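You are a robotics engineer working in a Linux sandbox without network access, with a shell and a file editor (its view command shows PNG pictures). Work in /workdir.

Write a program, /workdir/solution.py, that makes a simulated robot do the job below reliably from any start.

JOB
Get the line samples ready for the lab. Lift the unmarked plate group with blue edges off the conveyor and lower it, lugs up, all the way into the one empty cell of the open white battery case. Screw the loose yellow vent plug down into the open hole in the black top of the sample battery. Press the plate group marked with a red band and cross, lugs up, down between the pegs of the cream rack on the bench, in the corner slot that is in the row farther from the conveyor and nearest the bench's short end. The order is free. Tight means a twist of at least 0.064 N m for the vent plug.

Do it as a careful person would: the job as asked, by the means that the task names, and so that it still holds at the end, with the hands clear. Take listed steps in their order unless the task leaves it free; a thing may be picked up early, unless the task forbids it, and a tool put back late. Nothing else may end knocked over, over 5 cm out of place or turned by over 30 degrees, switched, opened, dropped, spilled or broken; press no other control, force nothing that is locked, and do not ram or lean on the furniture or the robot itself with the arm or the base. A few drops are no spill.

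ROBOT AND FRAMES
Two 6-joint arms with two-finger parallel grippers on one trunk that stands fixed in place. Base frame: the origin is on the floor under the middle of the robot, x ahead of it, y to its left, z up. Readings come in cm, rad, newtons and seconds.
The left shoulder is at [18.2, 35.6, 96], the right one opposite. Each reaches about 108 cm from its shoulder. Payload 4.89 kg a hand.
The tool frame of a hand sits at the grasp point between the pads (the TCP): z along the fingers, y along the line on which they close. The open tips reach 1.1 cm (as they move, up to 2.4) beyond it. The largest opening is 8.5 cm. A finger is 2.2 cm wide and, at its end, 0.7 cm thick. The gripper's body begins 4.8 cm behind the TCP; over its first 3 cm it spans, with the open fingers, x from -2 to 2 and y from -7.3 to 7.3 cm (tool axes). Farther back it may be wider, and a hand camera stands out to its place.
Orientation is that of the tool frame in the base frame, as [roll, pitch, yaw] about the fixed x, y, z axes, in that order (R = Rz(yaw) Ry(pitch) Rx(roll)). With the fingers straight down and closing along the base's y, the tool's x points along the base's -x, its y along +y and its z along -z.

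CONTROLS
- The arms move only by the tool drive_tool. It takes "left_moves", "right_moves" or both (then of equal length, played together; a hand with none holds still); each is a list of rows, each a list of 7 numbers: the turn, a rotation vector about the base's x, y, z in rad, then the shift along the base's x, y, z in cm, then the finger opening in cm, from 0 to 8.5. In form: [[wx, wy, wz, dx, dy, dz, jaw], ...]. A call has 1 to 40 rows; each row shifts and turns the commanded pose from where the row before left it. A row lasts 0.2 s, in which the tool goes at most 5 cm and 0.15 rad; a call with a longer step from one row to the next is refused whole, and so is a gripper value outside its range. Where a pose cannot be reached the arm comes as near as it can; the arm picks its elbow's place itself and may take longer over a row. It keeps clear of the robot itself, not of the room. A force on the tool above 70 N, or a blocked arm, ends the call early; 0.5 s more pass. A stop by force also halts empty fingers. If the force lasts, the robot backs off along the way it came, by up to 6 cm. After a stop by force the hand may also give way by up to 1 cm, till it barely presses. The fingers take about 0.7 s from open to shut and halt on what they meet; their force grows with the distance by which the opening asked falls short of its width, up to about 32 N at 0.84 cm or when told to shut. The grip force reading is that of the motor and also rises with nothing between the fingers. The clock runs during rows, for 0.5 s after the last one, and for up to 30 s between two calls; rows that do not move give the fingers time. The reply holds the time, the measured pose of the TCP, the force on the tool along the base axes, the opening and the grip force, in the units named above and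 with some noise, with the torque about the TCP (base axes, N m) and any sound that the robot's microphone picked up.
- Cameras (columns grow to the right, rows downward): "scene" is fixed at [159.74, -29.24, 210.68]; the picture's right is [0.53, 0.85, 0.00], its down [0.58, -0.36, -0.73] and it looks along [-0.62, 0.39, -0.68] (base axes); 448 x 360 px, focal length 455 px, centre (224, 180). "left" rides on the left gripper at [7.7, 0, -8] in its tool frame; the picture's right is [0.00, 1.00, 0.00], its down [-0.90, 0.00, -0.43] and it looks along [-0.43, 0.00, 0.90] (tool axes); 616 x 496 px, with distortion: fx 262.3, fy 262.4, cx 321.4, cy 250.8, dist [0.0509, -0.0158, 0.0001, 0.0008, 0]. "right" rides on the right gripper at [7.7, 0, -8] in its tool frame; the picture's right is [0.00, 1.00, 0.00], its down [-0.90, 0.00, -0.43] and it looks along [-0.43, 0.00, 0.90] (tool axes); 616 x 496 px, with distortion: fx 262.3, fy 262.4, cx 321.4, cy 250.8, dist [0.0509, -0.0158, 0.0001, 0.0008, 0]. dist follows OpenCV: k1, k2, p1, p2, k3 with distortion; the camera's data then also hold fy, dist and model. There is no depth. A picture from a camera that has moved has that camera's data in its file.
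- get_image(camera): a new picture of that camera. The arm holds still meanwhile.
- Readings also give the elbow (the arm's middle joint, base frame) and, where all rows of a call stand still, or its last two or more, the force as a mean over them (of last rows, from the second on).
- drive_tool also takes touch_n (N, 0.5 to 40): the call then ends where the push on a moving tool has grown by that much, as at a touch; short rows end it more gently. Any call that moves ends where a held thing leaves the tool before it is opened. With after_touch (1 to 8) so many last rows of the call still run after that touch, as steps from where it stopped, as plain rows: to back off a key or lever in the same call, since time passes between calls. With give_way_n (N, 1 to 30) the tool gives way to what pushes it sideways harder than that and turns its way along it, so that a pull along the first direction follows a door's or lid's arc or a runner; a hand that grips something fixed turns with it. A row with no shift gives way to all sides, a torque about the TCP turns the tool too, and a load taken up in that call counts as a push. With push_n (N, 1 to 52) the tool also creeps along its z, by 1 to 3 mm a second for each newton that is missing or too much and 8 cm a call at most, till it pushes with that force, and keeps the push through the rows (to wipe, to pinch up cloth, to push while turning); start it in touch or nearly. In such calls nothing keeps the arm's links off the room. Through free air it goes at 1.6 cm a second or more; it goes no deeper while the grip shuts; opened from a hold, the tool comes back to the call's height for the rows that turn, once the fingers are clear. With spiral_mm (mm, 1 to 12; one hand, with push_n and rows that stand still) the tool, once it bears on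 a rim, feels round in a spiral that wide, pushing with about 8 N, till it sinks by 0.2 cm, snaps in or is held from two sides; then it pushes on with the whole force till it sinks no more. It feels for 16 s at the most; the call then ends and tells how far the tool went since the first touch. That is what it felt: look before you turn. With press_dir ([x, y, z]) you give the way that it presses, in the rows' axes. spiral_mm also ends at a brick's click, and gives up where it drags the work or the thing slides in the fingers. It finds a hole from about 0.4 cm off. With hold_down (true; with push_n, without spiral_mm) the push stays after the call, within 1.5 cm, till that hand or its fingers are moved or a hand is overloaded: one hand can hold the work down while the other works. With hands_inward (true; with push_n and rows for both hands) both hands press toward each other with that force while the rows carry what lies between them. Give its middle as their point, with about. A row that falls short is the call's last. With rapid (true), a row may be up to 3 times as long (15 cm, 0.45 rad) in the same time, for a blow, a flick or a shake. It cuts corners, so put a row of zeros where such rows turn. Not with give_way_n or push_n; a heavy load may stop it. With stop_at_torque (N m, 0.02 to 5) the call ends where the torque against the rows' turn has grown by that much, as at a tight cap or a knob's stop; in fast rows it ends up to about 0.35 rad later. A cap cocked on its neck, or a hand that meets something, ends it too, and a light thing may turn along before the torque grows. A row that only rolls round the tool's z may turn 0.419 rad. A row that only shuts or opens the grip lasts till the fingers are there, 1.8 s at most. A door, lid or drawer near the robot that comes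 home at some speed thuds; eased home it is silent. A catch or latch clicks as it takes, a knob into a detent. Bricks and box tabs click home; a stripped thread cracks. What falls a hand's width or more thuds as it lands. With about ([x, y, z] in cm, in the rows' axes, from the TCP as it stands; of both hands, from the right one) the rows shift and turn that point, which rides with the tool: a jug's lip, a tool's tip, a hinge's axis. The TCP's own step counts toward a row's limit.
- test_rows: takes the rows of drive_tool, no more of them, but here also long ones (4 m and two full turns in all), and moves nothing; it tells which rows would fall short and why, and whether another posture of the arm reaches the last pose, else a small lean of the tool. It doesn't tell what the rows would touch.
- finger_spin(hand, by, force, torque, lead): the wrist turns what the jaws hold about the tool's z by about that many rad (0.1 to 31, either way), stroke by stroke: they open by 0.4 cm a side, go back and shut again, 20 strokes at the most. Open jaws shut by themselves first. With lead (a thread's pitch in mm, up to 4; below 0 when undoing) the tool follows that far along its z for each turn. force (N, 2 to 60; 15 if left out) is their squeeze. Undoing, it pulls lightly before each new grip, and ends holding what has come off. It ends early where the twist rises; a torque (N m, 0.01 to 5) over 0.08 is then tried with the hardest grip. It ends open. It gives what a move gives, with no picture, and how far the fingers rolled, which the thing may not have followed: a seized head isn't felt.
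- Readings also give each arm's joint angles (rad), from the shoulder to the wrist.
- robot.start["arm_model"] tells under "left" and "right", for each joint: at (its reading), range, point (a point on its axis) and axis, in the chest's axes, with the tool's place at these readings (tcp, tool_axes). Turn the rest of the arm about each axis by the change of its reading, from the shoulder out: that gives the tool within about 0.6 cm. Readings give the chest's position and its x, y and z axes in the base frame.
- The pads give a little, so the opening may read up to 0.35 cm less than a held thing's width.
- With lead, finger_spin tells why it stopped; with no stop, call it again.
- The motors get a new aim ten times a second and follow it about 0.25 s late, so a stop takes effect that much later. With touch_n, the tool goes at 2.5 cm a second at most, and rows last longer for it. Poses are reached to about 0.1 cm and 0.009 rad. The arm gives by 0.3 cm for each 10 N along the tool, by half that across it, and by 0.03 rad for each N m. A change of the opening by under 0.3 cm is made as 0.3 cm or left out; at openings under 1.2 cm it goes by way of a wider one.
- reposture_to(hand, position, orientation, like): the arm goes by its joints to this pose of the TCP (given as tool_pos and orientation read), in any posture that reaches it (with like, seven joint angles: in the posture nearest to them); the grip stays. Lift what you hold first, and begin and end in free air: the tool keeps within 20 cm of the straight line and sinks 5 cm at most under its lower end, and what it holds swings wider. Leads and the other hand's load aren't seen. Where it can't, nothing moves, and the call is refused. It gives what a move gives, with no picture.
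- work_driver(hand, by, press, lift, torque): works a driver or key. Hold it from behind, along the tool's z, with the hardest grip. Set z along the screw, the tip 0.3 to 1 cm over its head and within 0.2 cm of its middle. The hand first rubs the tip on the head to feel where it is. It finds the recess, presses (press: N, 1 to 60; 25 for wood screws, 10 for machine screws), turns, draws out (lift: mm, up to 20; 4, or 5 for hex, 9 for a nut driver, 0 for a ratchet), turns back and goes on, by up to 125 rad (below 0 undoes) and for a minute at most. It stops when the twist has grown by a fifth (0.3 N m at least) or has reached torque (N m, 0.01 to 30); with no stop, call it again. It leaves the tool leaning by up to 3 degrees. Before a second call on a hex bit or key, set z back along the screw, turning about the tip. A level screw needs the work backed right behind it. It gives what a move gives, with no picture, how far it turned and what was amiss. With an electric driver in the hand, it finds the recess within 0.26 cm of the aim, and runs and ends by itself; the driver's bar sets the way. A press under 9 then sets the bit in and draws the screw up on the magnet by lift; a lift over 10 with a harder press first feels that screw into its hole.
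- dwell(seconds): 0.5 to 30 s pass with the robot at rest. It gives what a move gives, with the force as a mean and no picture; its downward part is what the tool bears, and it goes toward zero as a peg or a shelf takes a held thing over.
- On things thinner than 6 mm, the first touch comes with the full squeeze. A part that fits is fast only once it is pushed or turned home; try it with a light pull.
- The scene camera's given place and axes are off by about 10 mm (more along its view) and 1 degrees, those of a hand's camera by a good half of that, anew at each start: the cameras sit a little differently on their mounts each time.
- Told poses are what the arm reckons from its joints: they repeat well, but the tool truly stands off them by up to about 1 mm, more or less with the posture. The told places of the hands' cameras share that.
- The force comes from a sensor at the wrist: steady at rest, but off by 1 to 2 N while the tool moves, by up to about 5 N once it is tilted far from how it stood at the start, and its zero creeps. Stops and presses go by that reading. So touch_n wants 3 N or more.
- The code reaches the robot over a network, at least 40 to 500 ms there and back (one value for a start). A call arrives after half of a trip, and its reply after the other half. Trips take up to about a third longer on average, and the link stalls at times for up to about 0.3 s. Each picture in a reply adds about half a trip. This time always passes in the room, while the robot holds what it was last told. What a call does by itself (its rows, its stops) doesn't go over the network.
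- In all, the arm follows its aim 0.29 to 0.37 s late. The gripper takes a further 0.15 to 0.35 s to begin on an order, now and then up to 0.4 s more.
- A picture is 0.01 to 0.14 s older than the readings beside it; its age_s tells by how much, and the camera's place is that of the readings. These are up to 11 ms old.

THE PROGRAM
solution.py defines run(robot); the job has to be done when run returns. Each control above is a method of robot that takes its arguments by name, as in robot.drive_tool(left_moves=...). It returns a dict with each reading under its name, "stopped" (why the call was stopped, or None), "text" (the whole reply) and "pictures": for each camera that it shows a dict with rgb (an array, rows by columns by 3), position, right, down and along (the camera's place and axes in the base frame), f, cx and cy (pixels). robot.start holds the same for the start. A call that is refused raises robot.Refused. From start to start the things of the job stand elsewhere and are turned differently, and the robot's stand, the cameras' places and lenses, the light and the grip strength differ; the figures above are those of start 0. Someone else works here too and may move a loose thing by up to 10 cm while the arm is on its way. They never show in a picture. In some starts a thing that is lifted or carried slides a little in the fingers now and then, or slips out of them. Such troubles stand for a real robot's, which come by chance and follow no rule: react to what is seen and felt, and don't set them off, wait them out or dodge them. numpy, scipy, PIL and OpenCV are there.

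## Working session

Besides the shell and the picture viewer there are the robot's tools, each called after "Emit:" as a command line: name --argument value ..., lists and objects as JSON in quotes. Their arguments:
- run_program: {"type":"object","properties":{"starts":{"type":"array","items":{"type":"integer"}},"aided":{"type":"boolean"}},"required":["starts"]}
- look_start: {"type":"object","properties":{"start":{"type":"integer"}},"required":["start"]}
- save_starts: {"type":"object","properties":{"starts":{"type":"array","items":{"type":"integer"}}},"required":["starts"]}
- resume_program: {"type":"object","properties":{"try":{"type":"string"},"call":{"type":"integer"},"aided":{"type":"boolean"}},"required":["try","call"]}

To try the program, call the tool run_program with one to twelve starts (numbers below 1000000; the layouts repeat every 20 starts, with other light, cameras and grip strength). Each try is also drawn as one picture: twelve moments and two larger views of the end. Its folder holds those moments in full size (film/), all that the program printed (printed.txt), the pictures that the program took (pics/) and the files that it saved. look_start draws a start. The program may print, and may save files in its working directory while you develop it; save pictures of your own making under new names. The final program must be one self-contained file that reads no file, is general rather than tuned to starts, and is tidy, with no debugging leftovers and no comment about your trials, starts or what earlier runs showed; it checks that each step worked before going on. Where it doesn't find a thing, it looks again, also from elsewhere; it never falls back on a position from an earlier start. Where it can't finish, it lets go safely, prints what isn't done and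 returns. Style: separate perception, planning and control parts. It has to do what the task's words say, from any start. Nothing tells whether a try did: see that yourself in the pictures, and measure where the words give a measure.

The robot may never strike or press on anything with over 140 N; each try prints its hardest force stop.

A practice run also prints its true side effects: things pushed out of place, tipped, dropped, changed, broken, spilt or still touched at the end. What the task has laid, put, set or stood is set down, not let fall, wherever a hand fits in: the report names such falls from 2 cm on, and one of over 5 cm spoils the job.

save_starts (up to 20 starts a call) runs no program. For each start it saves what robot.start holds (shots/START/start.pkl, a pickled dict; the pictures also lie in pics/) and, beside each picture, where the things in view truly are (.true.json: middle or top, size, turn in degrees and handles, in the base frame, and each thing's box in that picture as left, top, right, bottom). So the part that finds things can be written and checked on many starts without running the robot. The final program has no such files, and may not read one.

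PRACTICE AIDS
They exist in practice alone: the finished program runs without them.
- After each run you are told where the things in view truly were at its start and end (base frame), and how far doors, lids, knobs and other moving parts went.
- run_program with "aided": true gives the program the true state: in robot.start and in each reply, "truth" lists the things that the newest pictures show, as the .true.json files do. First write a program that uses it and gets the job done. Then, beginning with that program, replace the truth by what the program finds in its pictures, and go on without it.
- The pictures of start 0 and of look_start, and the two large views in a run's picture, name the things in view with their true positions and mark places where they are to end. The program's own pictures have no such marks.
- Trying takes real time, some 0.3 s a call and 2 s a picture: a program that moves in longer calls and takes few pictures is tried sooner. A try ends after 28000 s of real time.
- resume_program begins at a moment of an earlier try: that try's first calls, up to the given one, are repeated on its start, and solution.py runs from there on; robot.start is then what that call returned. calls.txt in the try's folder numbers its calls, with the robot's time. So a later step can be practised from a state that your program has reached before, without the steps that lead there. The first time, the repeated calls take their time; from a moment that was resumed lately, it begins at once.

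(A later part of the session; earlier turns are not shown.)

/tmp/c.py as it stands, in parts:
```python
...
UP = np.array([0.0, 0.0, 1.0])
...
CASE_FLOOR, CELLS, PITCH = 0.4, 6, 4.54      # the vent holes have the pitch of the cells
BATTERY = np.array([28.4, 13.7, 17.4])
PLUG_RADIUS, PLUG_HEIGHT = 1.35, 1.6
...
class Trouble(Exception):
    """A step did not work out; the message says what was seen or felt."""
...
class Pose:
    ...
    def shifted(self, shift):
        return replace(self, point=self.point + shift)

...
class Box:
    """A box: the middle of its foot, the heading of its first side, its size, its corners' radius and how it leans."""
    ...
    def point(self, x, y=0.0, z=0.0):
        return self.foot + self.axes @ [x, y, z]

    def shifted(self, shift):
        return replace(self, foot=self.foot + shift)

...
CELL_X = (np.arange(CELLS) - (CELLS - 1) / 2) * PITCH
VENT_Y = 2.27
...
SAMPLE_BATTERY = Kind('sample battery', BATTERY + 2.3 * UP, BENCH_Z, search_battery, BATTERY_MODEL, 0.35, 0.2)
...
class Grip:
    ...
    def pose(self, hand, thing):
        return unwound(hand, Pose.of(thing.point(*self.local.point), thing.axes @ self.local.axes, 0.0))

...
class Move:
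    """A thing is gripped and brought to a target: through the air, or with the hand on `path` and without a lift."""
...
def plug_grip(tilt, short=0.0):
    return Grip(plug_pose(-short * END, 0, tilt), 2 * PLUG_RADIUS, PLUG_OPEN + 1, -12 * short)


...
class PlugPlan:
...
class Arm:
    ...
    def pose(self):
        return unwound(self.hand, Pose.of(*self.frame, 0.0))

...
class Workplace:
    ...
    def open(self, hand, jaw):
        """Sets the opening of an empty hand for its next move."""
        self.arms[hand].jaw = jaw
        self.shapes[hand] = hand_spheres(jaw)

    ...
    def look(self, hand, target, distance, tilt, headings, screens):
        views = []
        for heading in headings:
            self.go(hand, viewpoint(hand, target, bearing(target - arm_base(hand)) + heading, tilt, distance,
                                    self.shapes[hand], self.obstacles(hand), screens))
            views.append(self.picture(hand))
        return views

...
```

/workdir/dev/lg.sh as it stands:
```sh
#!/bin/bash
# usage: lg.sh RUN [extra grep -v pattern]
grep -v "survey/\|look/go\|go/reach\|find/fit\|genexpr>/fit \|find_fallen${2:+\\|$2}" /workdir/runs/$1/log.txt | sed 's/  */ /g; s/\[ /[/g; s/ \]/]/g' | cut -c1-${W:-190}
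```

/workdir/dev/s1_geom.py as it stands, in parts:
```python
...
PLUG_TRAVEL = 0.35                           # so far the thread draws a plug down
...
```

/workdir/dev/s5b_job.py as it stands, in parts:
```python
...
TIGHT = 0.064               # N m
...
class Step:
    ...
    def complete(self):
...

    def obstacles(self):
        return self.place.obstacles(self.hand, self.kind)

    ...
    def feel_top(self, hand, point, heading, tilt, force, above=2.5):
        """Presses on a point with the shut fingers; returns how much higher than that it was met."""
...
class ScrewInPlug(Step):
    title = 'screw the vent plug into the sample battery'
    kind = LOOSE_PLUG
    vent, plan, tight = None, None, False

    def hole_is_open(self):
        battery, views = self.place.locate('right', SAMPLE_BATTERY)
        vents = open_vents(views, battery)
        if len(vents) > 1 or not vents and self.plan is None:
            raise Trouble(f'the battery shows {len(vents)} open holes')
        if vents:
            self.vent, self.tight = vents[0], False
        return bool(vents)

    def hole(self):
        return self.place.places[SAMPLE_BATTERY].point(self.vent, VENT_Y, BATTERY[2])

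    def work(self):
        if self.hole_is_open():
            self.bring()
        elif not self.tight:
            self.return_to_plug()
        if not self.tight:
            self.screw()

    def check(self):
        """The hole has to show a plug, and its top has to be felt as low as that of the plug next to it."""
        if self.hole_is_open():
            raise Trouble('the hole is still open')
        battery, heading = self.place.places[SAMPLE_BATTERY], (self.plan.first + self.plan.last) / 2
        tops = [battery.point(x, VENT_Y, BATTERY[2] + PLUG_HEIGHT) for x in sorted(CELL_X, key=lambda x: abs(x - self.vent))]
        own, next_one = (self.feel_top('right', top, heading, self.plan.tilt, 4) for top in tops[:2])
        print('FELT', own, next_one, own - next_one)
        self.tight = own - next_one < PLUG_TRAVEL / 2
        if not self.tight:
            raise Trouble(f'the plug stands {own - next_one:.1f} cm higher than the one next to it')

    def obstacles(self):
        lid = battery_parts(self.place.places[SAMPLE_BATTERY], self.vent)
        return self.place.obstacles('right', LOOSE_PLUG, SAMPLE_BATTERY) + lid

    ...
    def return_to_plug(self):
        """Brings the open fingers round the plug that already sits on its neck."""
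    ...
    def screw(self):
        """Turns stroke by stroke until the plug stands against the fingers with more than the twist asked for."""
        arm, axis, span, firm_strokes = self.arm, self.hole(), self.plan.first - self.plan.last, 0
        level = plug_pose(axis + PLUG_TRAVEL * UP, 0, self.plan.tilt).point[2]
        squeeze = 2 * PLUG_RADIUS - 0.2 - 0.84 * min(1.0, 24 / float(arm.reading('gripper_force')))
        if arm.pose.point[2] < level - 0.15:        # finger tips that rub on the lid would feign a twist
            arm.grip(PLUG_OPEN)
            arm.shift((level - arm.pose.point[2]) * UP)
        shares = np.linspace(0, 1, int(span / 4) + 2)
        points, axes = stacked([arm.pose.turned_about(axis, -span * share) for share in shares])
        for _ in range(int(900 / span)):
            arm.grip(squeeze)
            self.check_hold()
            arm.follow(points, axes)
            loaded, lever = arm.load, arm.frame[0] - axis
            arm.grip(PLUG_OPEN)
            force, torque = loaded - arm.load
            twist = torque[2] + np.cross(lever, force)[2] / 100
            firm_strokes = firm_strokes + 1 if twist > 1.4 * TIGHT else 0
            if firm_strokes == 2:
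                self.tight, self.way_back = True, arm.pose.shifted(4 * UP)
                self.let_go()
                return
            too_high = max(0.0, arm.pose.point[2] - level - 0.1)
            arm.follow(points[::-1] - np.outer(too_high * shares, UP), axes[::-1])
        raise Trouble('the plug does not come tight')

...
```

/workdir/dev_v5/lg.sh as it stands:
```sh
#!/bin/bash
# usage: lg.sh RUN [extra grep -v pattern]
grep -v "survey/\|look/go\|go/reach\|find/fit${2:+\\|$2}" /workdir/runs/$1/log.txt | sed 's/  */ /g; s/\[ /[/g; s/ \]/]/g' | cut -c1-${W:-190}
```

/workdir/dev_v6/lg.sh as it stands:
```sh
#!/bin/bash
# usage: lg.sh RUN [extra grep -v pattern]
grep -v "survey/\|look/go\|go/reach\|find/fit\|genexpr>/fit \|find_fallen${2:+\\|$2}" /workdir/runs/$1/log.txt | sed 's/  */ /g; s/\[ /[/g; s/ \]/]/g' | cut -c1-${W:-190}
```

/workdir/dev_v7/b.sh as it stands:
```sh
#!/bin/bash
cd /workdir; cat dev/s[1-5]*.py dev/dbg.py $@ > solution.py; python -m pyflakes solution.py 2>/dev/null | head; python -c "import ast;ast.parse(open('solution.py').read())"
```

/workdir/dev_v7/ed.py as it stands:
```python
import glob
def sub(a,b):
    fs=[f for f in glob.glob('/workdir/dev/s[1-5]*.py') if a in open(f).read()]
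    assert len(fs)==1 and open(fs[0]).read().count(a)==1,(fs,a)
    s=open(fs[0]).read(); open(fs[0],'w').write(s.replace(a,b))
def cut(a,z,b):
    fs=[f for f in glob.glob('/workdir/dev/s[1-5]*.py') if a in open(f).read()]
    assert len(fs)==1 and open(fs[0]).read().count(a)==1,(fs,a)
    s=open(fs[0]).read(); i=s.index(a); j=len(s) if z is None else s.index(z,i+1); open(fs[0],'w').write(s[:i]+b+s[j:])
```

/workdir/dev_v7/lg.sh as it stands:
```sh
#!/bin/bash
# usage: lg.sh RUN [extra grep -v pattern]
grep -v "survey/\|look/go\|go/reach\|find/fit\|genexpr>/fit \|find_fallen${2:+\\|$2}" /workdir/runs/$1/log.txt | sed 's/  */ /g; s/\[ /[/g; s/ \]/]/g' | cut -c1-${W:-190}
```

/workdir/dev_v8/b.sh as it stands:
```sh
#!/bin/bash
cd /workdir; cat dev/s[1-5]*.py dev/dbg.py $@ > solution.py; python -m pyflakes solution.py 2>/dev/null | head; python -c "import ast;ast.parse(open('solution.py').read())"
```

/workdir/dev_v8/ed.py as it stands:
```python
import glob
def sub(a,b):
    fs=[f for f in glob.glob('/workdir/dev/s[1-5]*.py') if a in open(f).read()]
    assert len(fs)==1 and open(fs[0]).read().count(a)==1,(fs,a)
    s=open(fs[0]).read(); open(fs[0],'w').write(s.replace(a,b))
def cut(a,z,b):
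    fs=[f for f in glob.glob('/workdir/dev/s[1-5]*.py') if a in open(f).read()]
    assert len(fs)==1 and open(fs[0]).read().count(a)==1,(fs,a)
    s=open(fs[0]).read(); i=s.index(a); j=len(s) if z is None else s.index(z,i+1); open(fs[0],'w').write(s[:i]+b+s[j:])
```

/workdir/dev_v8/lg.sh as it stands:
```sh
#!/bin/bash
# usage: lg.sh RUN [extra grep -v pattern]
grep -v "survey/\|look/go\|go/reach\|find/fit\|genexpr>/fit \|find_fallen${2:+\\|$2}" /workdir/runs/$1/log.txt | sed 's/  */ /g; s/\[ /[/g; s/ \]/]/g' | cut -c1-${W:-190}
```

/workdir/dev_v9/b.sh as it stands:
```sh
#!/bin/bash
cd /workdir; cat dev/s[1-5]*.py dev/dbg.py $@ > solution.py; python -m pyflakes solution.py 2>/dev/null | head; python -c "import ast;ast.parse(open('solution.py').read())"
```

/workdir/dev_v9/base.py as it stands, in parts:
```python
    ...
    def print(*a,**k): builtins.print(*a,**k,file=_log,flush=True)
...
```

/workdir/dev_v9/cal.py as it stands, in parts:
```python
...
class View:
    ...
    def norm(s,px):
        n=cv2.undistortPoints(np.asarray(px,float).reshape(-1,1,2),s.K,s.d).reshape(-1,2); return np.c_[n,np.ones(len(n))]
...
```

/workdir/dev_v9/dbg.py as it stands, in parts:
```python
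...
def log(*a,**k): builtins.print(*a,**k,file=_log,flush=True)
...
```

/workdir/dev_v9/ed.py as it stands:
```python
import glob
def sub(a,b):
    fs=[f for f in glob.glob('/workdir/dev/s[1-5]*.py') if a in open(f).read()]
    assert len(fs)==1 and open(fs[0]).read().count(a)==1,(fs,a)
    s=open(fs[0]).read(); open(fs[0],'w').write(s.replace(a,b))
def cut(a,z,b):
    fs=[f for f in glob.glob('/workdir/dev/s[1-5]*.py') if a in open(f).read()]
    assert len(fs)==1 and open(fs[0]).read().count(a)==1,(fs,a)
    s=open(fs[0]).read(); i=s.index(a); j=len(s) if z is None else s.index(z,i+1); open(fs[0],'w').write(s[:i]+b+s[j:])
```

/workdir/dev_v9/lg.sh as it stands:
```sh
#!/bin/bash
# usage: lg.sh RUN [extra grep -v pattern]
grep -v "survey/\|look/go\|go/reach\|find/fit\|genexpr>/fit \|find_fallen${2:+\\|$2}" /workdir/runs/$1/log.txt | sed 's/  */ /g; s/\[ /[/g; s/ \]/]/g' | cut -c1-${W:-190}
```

```bash
cd /workdir; for s in 1 3; do W=170 dev/lg.sh 044_start$s "screw/grip" | sed -n 4,50p; echo; done
```

```text
 fit confirm/fit [10] [62.9 -4.92 90.] 0.0 pitch -0.0 moved [-0.02 -0.07 0.] 0.91/0.91/24 ERR vent plug [-0. 0.08 0.] -45.0 tilt 0
#25 52 r take/meets/shift [62.9 -4.82 92.68] 123/5.0 F [1.3 0. 0.8] T [-0.01 0.17 0.02] g 4.72 0.0 {'touch_n': 6} 
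#26 54 r bring/take/grip [62.89 -4.82 92.67] 123/5.0 F [1. 0.1 0.7] T [-0.03 0.13 0.02] g 2.64 23.8 
#27 59 r cocked/lift/move [62.88 -4.88 113.56] 123/5.0 F [0.7 0. -0.1] T [0. 0.09 0.01] g 2.64 24.2 
PRINT Trying to screw the vent plug into the sample battery: no free way for the right hand.
#28 65 r _r/recover/grip [62.88 -4.88 113.57] 123/5.0 F [0.6 -0.1 -0.3] T [0.01 0.08 0.01] g 2.64 24.0 
#30 74 r recover/put_back/move [62.92 -4.86 94.95] 123/5.0 F [0.6 0.1 0.5] T [-0.03 0.05 0.02] g 2.64 23.5 {'touch_n': 10} 
#31 76 r recover/put_back/move [62.92 -4.86 92.66] 123/5.0 F [0.3 0.2 3.4] T [-0.12 0.16 0.01] g 2.64 23.9 {'touch_n': 10} 
#32 77 r put_back/meets/shift [62.92 -4.85 92.66] 123/5.0 F [0.7 0.7 1.1] T [-0.1 0.12 0.03] g 2.64 23.7 {'touch_n': 6} TOUCH
#33 78 r put_back/meets/shift [62.91 -4.85 92.66] 123/5.0 F [0.9 0.6 0.3] T [-0.1 0.11 0.02] g 2.64 23.6 {'touch_n': 6} TOUCH
#34 80 r let_go/let_go/grip [62.91 -4.85 92.66] 123/5.0 F [0.7 0.1 0.] T [-0.04 0.09 0.01] g 3.68 0.0 
#35 84 r let_go/back_off/move [62.82 -4.86 113.56] 123/5.0 F [0.6 0.2 0.2] T [-0.03 0.07 -0.02] g 3.68 0.1 
#36 86 r let_go/let_go/grip [62.82 -4.85 113.55] 123/5.0 F [0.7 0.2 0.1] T [-0.02 0.08 -0.02] g 3.68 0.0 
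 fit refit/fit [11, 12] [70.87 -23.11 90.] 178.8 pitch -0.0 moved [0. 0. 0.] 0.63/0.54/405 ERR dry sampl [0.03 0.01 0.05] -0.2 tilt 0
 fit refit/fit [13, 14] [62.96 -4.92 90.] 0.0 pitch -0.0 moved [0.04 -0.06 0.] 0.89/0.89/48 ERR vent plug [-0.04 0.08 0.] -45.0 tilt 0
 fit confirm/fit [15] [62.91 -4.87 90.] 0.0 pitch -0.0 moved [-0.04 0.04 0.] 0.92/0.92/24 ERR vent plug [-0.09 0.13 0.] -45.0 tilt 0
#48 107 r take/meets/shift [62.96 -4.89 92.75] 123/5.0 F [1.3 0. 0.8] T [-0.01 0.16 0.02] g 4.68 0.1 {'touch_n': 6} 
#49 109 r bring/take/grip [62.96 -4.88 92.74] 123/5.0 F [1.2 0.2 0.8] T [-0.02 0.14 0.01] g 2.64 23.8 
#50 114 r bring/lift/move [62.9 -4.94 113.56] 123/5.0 F [0.6 -0.1 0.1] T [-0.02 0.08 0.] g 2.64 24.0 
 fit confirm/fit [16] [70.91 -23.08 90.] 178.8 pitch -0.0 moved [-0.04 -0.02 0.] 0.58/0.42/100 ERR dry sampl [-0.01 -0.02 0.05] -0.2 tilt 0
#54 120 r bring/reach/move [82.18 -25.56 111.9] 47/5.2 F [0.9 -0.5 1.1] T [0.06 0.12 0.02] g 2.64 23.7 
#55 123 r bring/meets/shift [82.28 -25.5 110.7] 47/5.2 F [0.5 -0.4 0.1] T [0.06 0.06 0.] g 2.64 24.0 {'touch_n': 4} TOUCH
#56 124 r bring/meets/shift [82.28 -25.49 110.51] 47/5.3 F [1.2 0.3 0.6] T [0.09 0.12 0.02] g 2.64 23.7 {'touch_n': 4} TOUCH
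#57 125 r bring/meets/shift [82.28 -25.48 110.51] 47/5.2 F [1.1 0.3 1.2] T [0.03 0.13 0.02] g 2.64 23.8 {'touch_n': 4} TOUCH
#59 131 r _r/work/screw [82.32 -25.56 110.43] -23/4.9 F [2. 5.7 -1.2] T [0.29 -0.04 0.03] g 2.64 23.5 
#61 137 r _r/work/screw [82.23 -25.55 110.45] 47/5.3 F [1.4 -0.1 0.6] T [0.01 0.2 0.02] g 3.68 0.1 
#63 144 r _r/work/screw [82.26 -25.54 110.41] -23/4.9 F [1.9 5.6 0.] T [0.02 0.17 0.01] g 2.68 22.1 
#65 150 r _r/work/screw [82.22 -25.56 110.45] 47/5.1 F [0.5 0.1 0.5] T [0. 0.07 0.] g 3.68 0.0 
#67 156 r _r/work/screw [82.2 -25.53 110.44] -23/4.9 F [-1.3 6.7 0.2] T [0.09 0.12 0.03] g 2.68 21.7 
#69 163 r _r/work/screw [82.23 -25.6 110.5] 47/5.3 F [0.5 -0.2 0.5] T [0.02 0.07 0.02] g 3.72 0.0 
#71 169 r _r/work/screw [82.28 -25.56 110.47] -22/5.1 F [1.1 5.1 0.3] T [0.07 -0.02 0.32] g 2.68 23.4 
#73 175 r _r/work/screw [82.22 -25.58 110.49] 47/5.2 F [0.9 -0.5 0.5] T [0.06 0.14 0.01] g 3.68 0.0 
#75 182 r _r/work/screw [82.23 -25.51 110.52] -22/5.0 F [-2.6 5.2 1.1] T [0.14 0.12 0.27] g 2.68 21.6 
#77 185 r let_go/let_go/grip [82.23 -25.5 110.52] -22/5.0 F [0.3 -0.2 0.6] T [0.03 0.05 -0.01] g 3.72 0.0 
#78 187 r let_go/back_off/move [82.3 -25.76 114.45] -23/5.0 F [0.4 -0.9 0.5] T [0.13 0.06 -0.01] g 3.68 0.0 
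 fit refit/fit [17, 18] [70.91 -23.09 90.] 178.7 pitch -0.0 moved [-0.04 -0.02 0.] 0.70/0.64/407 ERR dry sampl [-0.01 -0.01 0.05] -0.3 tilt 0
#84 197 r feel_top/meets/shift [82.14 -25.62 111.55] 12/5.1 F [0.5 -1.3 1.3] T [0.16 0.06 0.03] g 0.0 14.4 {'touch_n': 4} TOUCH
#85 198 r feel_top/meets/shift [82.13 -25.62 111.55] 12/5.1 F [0.6 -1. 1.3] T [0.15 0.05 0.03] g 0.0 14.2 {'touch_n': 4} TOUCH
#86 200 r <genexpr>/feel_top/shift [82.15 -25.61 113.97] 12/5.2 F [0.6 -0.3 0.4] T [0.03 0.08 -0.01] g 0.0 19.0 
#88 204 r feel_top/meets/shift [77.53 -25.53 111.54] 12/5.2 F [1.3 -0.6 1.3] T [0.08 0.17 0.03] g 0.0 14.0 {'touch_n': 4} TOUCH
#89 205 r feel_top/meets/shift [77.52 -25.53 111.54] 12/5.1 F [1.3 -0.2 1.5] T [0.03 0.16 0.02] g 0.0 14.0 {'touch_n': 4} TOUCH
#90 207 r <genexpr>/feel_top/shift [77.5 -25.52 114.01] 12/5.2 F [0.5 -0.7 0.8] T [0.11 0.08 0.01] g 0.0 18.9 
PRINT FELT 0.03971613815973285 0.029716138159741945 0.009999999999990905
PRINT True
PRINT [{'name': 'vent plug', 'centre': [82.3, -25.5, 108.2], 'size': [2.7, 2.7, 1.6], 'yaw': 59.0, 'tilt': 0, 'foot_top_z': [107.4, 109.0]}]

 fit confirm/fit [10] [55.81 2.23 90.] 0.0 pitch -0.0 moved [-0.02 0. 0.] 0.91/0.91/24 ERR vent plug [-0.09 0.13 0.] -45.0 tilt 0
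#25 61 r take/meets/shift [55.82 2.2 92.61] 122/0.1 F [0.1 -0.6 0.6] T [0.09 0.01 0.] g 4.72 0.1 {'touch_n': 6} 
#26 64 r bring/take/grip [55.82 2.2 92.62] 122/0.1 F [0.1 0. 0.6] T [-0.01 0. 0.] g 2.65 43.8 
#27 69 r cocked/lift/move [55.83 2.2 113.52] 121/-0.1 F [-0.5 -0.3 -0.1] T [0.04 -0.07 -0.01] g 2.65 43.8 
 fit confirm/fit [11] [70.4 -19.15 90.] -15.8 pitch -0.0 moved [-0.09 -0.07 0.] 0.65/0.48/120 ERR dry sampl [-0.11 0.02 0.05] -0.8 tilt 0
#30 74 r bring/reach/move [60.44 -13.28 111.67] 62/-21.9 F [0.5 0.2 0.6] T [0. 0.07 -0.01] g 2.65 43.7 
#31 77 r bring/meets/shift [60.46 -13.29 110.72] 62/-21.9 F [0.7 0.6 1.] T [0.01 0.06 0.] g 2.65 43.6 {'touch_n': 4} TOUCH
#32 79 r bring/meets/shift [60.47 -13.27 110.71] 62/-21.9 F [0.7 0.4 1.4] T [0.07 0.04 0.] g 2.65 44.3 {'touch_n': 4} TOUCH
#34 86 r _r/work/screw [60.9 -14.05 110.73] -8/-22.2 F [-0.4 0. 0.] T [0.02 -0.03 0.] g 2.65 27.2 
#36 92 r _r/work/screw [60.38 -13.25 110.36] 62/-22.1 F [-2.3 0.5 0.9] T [-0.02 0.04 -0.01] g 3.65 0.0 
#38 99 r _r/work/screw [60.84 -14.07 110.28] -8/-22.2 F [-0.9 -1.7 -0.1] T [0.2 -0.13 0.04] g 2.67 25.8 
#40 106 r _r/work/screw [60.38 -13.38 110.33] 62/-22.0 F [-1.9 -0.9 0.9] T [0.1 0.08 -0.07] g 3.67 0.1 
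#42 113 r _r/work/screw [60.78 -14.07 110.24] -8/-22.4 F [-3. 2.1 0.] T [-0.1 0.01 -0.02] g 2.67 25.3 
#44 120 r _r/work/screw [60.38 -13.38 110.32] 62/-22.0 F [-3.2 0. 0.9] T [-0.04 0.02 -0.04] g 3.67 0.1 
#46 128 r _r/work/screw [60.82 -14.07 110.26] -8/-22.0 F [-0.6 -0.4 -0.1] T [0.01 -0.15 -0.02] g 2.67 25.8 
#48 135 r _r/work/screw [60.34 -13.39 110.35] 62/-21.9 F [-2.7 -0.7 0.] T [0.02 0.1 -0.05] g 3.67 0.0 
#50 142 r _r/work/screw [60.85 -14.07 110.31] -7/-22.1 F [-1.1 -0.9 0.4] T [0.06 -0.05 0.34] g 2.67 27.0 
#52 149 r _r/work/screw [60.38 -13.33 110.28] 62/-22.2 F [-1.6 -0.7 0.4] T [0.03 0.07 -0.04] g 3.67 0.2 
#54 156 r _r/work/screw [60.84 -14.05 110.33] -7/-22.2 F [0. -0.7 -0.1] T [-0.03 0.06 0.36] g 2.67 26.6 
#56 160 r let_go/let_go/grip [60.84 -14.05 110.33] -8/-22.3 F [0. -0.1 0.3] T [0.04 0. 0.] g 3.73 0.0 
#57 162 r let_go/back_off/move [60.85 -14.05 114.33] -8/-22.0 F [-0.1 -0.4 0.] T [0.05 0.01 -0.05] g 3.73 0.0 
 fit refit/fit [12, 13] [70.48 -19.1 90.] -15.3 pitch -0.0 moved [-0.02 0. 0.] 0.70/0.65/393 ERR dry sampl [-0.04 0.09 0.05] -0.3 tilt 0
#63 174 r feel_top/meets/shift [60.13 -13.83 111.47] 27/-0.1 F [-0.1 -0.2 0.9] T [0.02 -0.02 -0.02] g 0.0 34.2 {'touch_n': 4} TOUCH
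#64 176 r feel_top/meets/shift [60.13 -13.83 111.47] 27/-0.1 F [-0.5 0.1 1.6] T [-0.01 -0.1 -0.01] g 0.0 34.4 {'touch_n': 4} TOUCH
#65 177 r <genexpr>/feel_top/shift [60.09 -13.85 113.9] 27/-0.1 F [-0.8 -0.4 -0.4] T [0.04 -0.12 -0.03] g 0.0 34.2 
#67 183 r feel_top/meets/shift [64.56 -15.13 111.48] 27/-0.1 F [-0.2 0.2 1.3] T [-0.04 -0.05 -0.01] g 0.0 34.2 {'touch_n': 4} TOUCH
#68 184 r feel_top/meets/shift [64.56 -15.13 111.48] 27/-0.1 F [-0.7 -0.1 1.4] T [-0.01 -0.1 -0.01] g 0.0 33.7 {'touch_n': 4} TOUCH
#69 186 r <genexpr>/feel_top/shift [64.54 -15.13 113.89] 27/-0.1 F [-0.4 0. -0.6] T [0. -0.06 -0.02] g 0.0 34.6 
PRINT FELT 0.046364791498319846 0.05636479149832496 -0.010000000000005116
PRINT True
PRINT [{'name': 'vent plug', 'centre': [60.1, -14.1, 108.2], 'size': [2.7, 2.7, 1.6], 'yaw': 4.0, 'tilt': 0, 'foot_top_z': [107.4, 109.0]}]
```

```bash
cd /workdir; python - <<'E'
exec(open('/workdir/dev/ed.py').read())
cut('''        """The hole has to show a plug, and its top''','''    def obstacles(self):
        lid =''','''        """The hole has to show a plug, and its top has to be felt as low as those of the other plugs."""
        if self.hole_is_open():
            raise Trouble('the hole is still open')
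        excess = self.feel_plug(self.vent)
        if excess > 0.1:
            excess -= self.feel_plug(self.vent - np.sign(self.vent) * PITCH)
        if excess > PLUG_TRAVEL / 2:
            self.twist = 0.0
            raise Trouble(f'the plug stands {excess:.1f} cm too high')
        print(f'The vent plug is down to within {abs(excess):.2f} cm and has taken a twist of {self.twist:.2f} N m.')

    def feel_plug(self, vent):
        top = self.place.places[SAMPLE_BATTERY].point(vent, VENT_Y, BATTERY[2] + PLUG_HEIGHT)
        return self.feel_top('right', top, (self.plan.first + self.plan.last) / 2, self.plan.tilt, 4)

''')
sub("vent, plan, tight = None, None, False","vent, plan, twist = None, None, 0.0")
sub("self.vent, self.tight = vents[0], False","self.vent, self.twist = vents[0], 0.0")
sub('''        elif not self.tight:
            self.return_to_plug()
        if not self.tight:
''','''        elif self.twist < TIGHT:
            self.return_to_plug()
        if self.twist < TIGHT:
''')
sub("self.tight, self.way_back = True, arm.pose.shifted(4 * UP)","self.twist, self.way_back = twist, arm.pose.shifted(4 * UP)")
E
sed -n '/^class ScrewInPlug/,$p' dev/s5b_job.py; cat dev/s[1-5]*.py > /tmp/c.py; python dev/lint.py /tmp/c.py
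cat > dev/x6.py <<'E'

def _r(robot):
    place = Workplace(robot)
    place.places[SAMPLE_BATTERY]=Box(np.array([70.83,-23.15,90.]),178.8,SAMPLE_BATTERY.size)
    step=ScrewInPlug(place); step.vent=CELL_X[0]; step.grip=plug_grip(0); step.plan=PlugPlan(Move(None,step.grip),47,-23); step.twist=.39
    print(step.complete())
    place.look('right',step.hole(),24,0,[0],[])
    print([t for t in _st['truth'] if 'plug' in t['name'] and np.linalg.norm(t['centre']-step.hole())<3])
E
dev/b.sh dev/x6.py
```

```text
class ScrewInPlug(Step):
    title = 'screw the vent plug into the sample battery'
    kind = LOOSE_PLUG
    vent, plan, twist = None, None, 0.0

    def hole_is_open(self):
        battery, views = self.place.locate('right', SAMPLE_BATTERY)
        vents = open_vents(views, battery)
        if len(vents) > 1 or not vents and self.plan is None:
            raise Trouble(f'the battery shows {len(vents)} open holes')
        if vents:
            self.vent, self.twist = vents[0], 0.0
        return bool(vents)

    def hole(self):
        return self.place.places[SAMPLE_BATTERY].point(self.vent, VENT_Y, BATTERY[2])

    def work(self):
        if self.hole_is_open():
            self.bring()
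        elif self.twist < TIGHT:
            self.return_to_plug()
        if self.twist < TIGHT:
            self.screw()

    def check(self):
        """The hole has to show a plug, and its top has to be felt as low as those of the other plugs."""
        if self.hole_is_open():
            raise Trouble('the hole is still open')
        excess = self.feel_plug(self.vent)
        if excess > 0.1:
            excess -= self.feel_plug(self.vent - np.sign(self.vent) * PITCH)
        if excess > PLUG_TRAVEL / 2:
            self.twist = 0.0
            raise Trouble(f'the plug stands {excess:.1f} cm too high')
        print(f'The vent plug is down to within {abs(excess):.2f} cm and has taken a twist of {self.twist:.2f} N m.')

    def feel_plug(self, vent):
        top = self.place.places[SAMPLE_BATTERY].point(vent, VENT_Y, BATTERY[2] + PLUG_HEIGHT)
        return self.feel_top('right', top, (self.plan.first + self.plan.last) / 2, self.plan.tilt, 4)

    def obstacles(self):
        lid = battery_parts(self.place.places[SAMPLE_BATTERY], self.vent)
        return self.place.obstacles('right', LOOSE_PLUG, SAMPLE_BATTERY) + lid

    def plan_for(self, plug):
        return plan_plug('right', plug, self.hole(), self.obstacles())

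    def plan_shift(self, plug):
        return plan_plug_shift('right', plug, self.good_places([0]), self.obstacles())

    def shift(self, move):
        """On its side the plug's ends look much alike, but it is known which way round it was laid down."""
        super().shift(move)
        self.place.trace('right', LOOSE_PLUG, move.target.foot)
        plug = self.place.places.get(LOOSE_PLUG)
        if plug and abs(plug.tilt - 90) < 45 and plug.axes[:, 2] @ move.target.axes[:, 2] < -0.2:
            self.place.note(LOOSE_PLUG, plug.end_for_end)

    def bring(self):
        """Picks the plug up and sets it on the neck of its hole."""
        place, arm = self.place, self.arm
        self.plan = self.prepare()
        self.take(self.plan.pick, 6)
        self.check_hold()
        self.lift(self.hole()[2] + 3.5)
        seated = self.hold.pose_for('right', Box(self.hole(), self.plan.first, self.kind.size))
        self.carry(seated.shifted(3.5 * UP))
        place.confirm(SAMPLE_BATTERY, [place.picture('right')])
        self.way_back = seated.shifted(4 * UP)
        arm.reach([seated.shifted(1.8 * UP)], 1.0, 0.08)
        if not arm.meets(-3.0 * UP, 4, 0.15):
            raise Trouble('the plug met no neck')
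        self.hold = None
        place.note(LOOSE_PLUG, None)

    def return_to_plug(self):
        """Brings the open fingers round the plug that already sits on its neck."""
        grip = plug_pose(self.hole() + PLUG_TRAVEL * UP, self.plan.first, self.plan.tilt)
        self.place.note(LOOSE_PLUG, None)
        self.place.open('right', PLUG_OPEN)
        self.place.go('right', grip.shifted(3 * UP), tolerance=0.1)
        self.way_back = self.arm.pose
        if self.arm.meets(-3 * UP, 5):
            raise Trouble('the fingers met something on their way round the plug')
        self.arm.grip(0)

    def screw(self):
        """Turns stroke by stroke until the plug stands against the fingers with more than the twist asked for."""
        arm, axis, span, firm_strokes = self.arm, self.hole(), self.plan.first - self.plan.last, 0
        level = plug_pose(axis + PLUG_TRAVEL * UP, 0, self.plan.tilt).point[2]
        squeeze = 2 * PLUG_RADIUS - 0.2 - 0.84 * min(1.0, 24 / float(arm.reading('gripper_force')))
        if arm.pose.point[2] < level - 0.15:        # finger tips that rub on the lid would feign a twist
            arm.grip(PLUG_OPEN)
            arm.shift((level - arm.pose.point[2]) * UP)
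        shares = np.linspace(0, 1, int(span / 4) + 2)
        points, axes = stacked([arm.pose.turned_about(axis, -span * share) for share in shares])
        for _ in range(int(900 / span)):
            arm.grip(squeeze)
            self.check_hold()
            arm.follow(points, axes)
            loaded, lever = arm.load, arm.frame[0] - axis
            arm.grip(PLUG_OPEN)
            force, torque = loaded - arm.load
            twist = torque[2] + np.cross(lever, force)[2] / 100
            firm_strokes = firm_strokes + 1 if twist > 1.4 * TIGHT else 0
            if firm_strokes == 2:
                self.twist, self.way_back = twist, arm.pose.shifted(4 * UP)
                self.let_go()
                return
            too_high = max(0.0, arm.pose.point[2] - level - 0.1)
            arm.follow(points[::-1] - np.outer(too_high * shares, UP), axes[::-1])
        raise Trouble('the plug does not come tight')

    def let_go(self, widest=PLUG_OPEN):
        super().let_go(widest)


def run(robot):
    place = Workplace(robot)
    for hand in ('right', 'left'):
        with attempting('look over the room'):
            place.survey(hand, IN_SIGHT[hand])
    undone = [step(place) for step in (ScrewInPlug, RackRedGroup, LoadBlueGroup)]
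    for _ in range(ROUNDS):
        undone = [step for step in undone if not step.complete()]
    for hand in PARKED:
        with attempting(f'draw the {hand} hand back'):
            place.park(hand)
    print(f'Not done: {"; ".join(step.title for step in undone)}.' if undone else 'The job is done.')
undefined set()
2119 lines; over 120: 0 over 130: 0 max 120
```

Emit:
resume_program --try "042_start161" --call 58 --aided true

```text
start 161: the program ran to its end; ended at 310 s after 69 calls; force stops 0; side effects: none; picture: runs/045_start161/film.png
truly, at the start (base frame, cm): plate group middle [107.5, 54.1, 99.5], turned 45.0 degrees; dry sample battery middle [70.9, -23.1, 99.6], turned 89.0 degrees; red-crossed plate group middle [43.6, -1.7, 97.5], turned 45.0 degrees; fourth rack slot top [82.7, -1.4, 90.8], turned 45.0 degrees; vent plug middle [59.5, -25.1, 108.2], turned 89.0 degrees; vent plug middle [64.1, -25.2, 108.2], turned 89.0 degrees; vent plug middle [68.6, -25.3, 108.2], turned 89.0 degrees; vent plug middle [73.2, -25.4, 108.2], turned 89.0 degrees
truly, at the end (base frame, cm): plate group middle [107.5, 54.1, 99.5], turned 45.0 degrees; dry sample battery middle [70.9, -23.2, 99.6], turned 89.0 degrees; red-crossed plate group middle [43.6, -1.7, 97.5], turned 45.0 degrees; fourth rack slot top [82.7, -1.4, 90.8], turned 45.0 degrees; vent plug middle [82.2, -25.6, 108.2], turned 1.0 degrees; vent plug middle [77.7, -25.5, 108.2], turned 89.0 degrees; vent plug middle [73.1, -25.4, 108.2], turned 89.0 degrees; vent plug middle [68.6, -25.3, 108.2], turned 89.0 degrees; vent plug middle [64.0, -25.2, 108.2], turned 89.0 degrees; vent plug middle [59.5, -25.1, 108.2], turned 89.0 degrees; rubber stamp middle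 [107.2, -34.2, 93.9], turned 45.0 degrees
truly, parts that move: top bench drawer slides from 0 (shut) to 380 (open) mm: 0 at the start, 0 to 0 on the way, 0 at the end
Trying to screw the vent plug into the sample battery: the plug stands 0.2 cm too high.
The vent plug is down to within 0.01 cm and has taken a twist of 0.32 N m.
True
[{'name': 'vent plug', 'centre': [82.2, -25.6, 108.2], 'size': [2.7, 2.7, 1.6], 'yaw': 1.0, 'tilt': 0, 'foot_top_z': [107.4, 109.0]}]
```

```bash
cd /workdir; python - <<'E'
exec(open('/workdir/dev/ed.py').read())
sub('''        if excess > PLUG_TRAVEL / 2:
''','''        if excess > 0.1:
''')
E
dev/b.sh; cat > dev/sum.py <<'E'
import sys,glob,re
for r in sorted(glob.glob(f'runs/{sys.argv[1]}_*')):
    L=open(r+'/log.txt').read()
    g=lambda pat,k=1:[m for m in re.findall(pat,L)]
    z=lambda who:[float(m) for m in re.findall(who+r' \[ *\S+ +\S+ +(\S+?) *\]',L)]
    print(r[5:],'neck',z('bring/meets/shift')[-1:],'strokes',(len(z('work/screw'))+1)//2,'press',z('press_in/shift'),'enter',len(z('enter/meets/shift')),'lower',z('hand_over/shift')[1::2],'lug',len(z('take_lug/meets/shift')))
    for l in open(r+'/printed.txt'):
        if 'job is done' not in l: print('    ',l.strip()[:170])
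E
python dev/sum.py 042
```

```text
042_start160 neck [110.54] strokes 5 press [101.88] enter 1 lower [107.12] lug 1
042_start161 neck [109.78] strokes 2 press [101.83] enter 1 lower [106.99] lug 1
042_start162 neck [110.44] strokes 5 press [101.91] enter 1 lower [107.13] lug 1
042_start163 neck [110.49] strokes 5 press [101.85] enter 1 lower [107.19] lug 1
042_start164 neck [110.47] strokes 5 press [101.82] enter 1 lower [106.97] lug 1
042_start165 neck [110.59] strokes 7 press [105.01, 109.79, 101.99] enter 1 lower [107.13] lug 1
     Trying to press the red-marked plate group into the rack: the right hand fell 0.9 cm short of its aim.
042_start166 neck [110.46] strokes 5 press [101.83] enter 1 lower [107.09] lug 1
042_start167 neck [111.08] strokes 5 press [102.16] enter 1 lower [107.12] lug 1
042_start168 neck [110.67] strokes 5 press [102.24] enter 1 lower [107.15] lug 1
     Trying to lower the blue-edged plate group into the case: the left hand stopped in row 6 (left hand): the held thing left the tool; the commanded pose is now the measured
     Trying to lower the blue-edged plate group into the case: the blue-edged plate group does not show where it stood.
042_start169 neck [110.58] strokes 5 press [101.81] enter 1 lower [107.14] lug 1
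042_start170 neck [110.3] strokes 5 press [101.76] enter 1 lower [107.13] lug 1
042_start171 neck [110.38] strokes 5 press [101.81] enter 1 lower [107.0] lug 1
```

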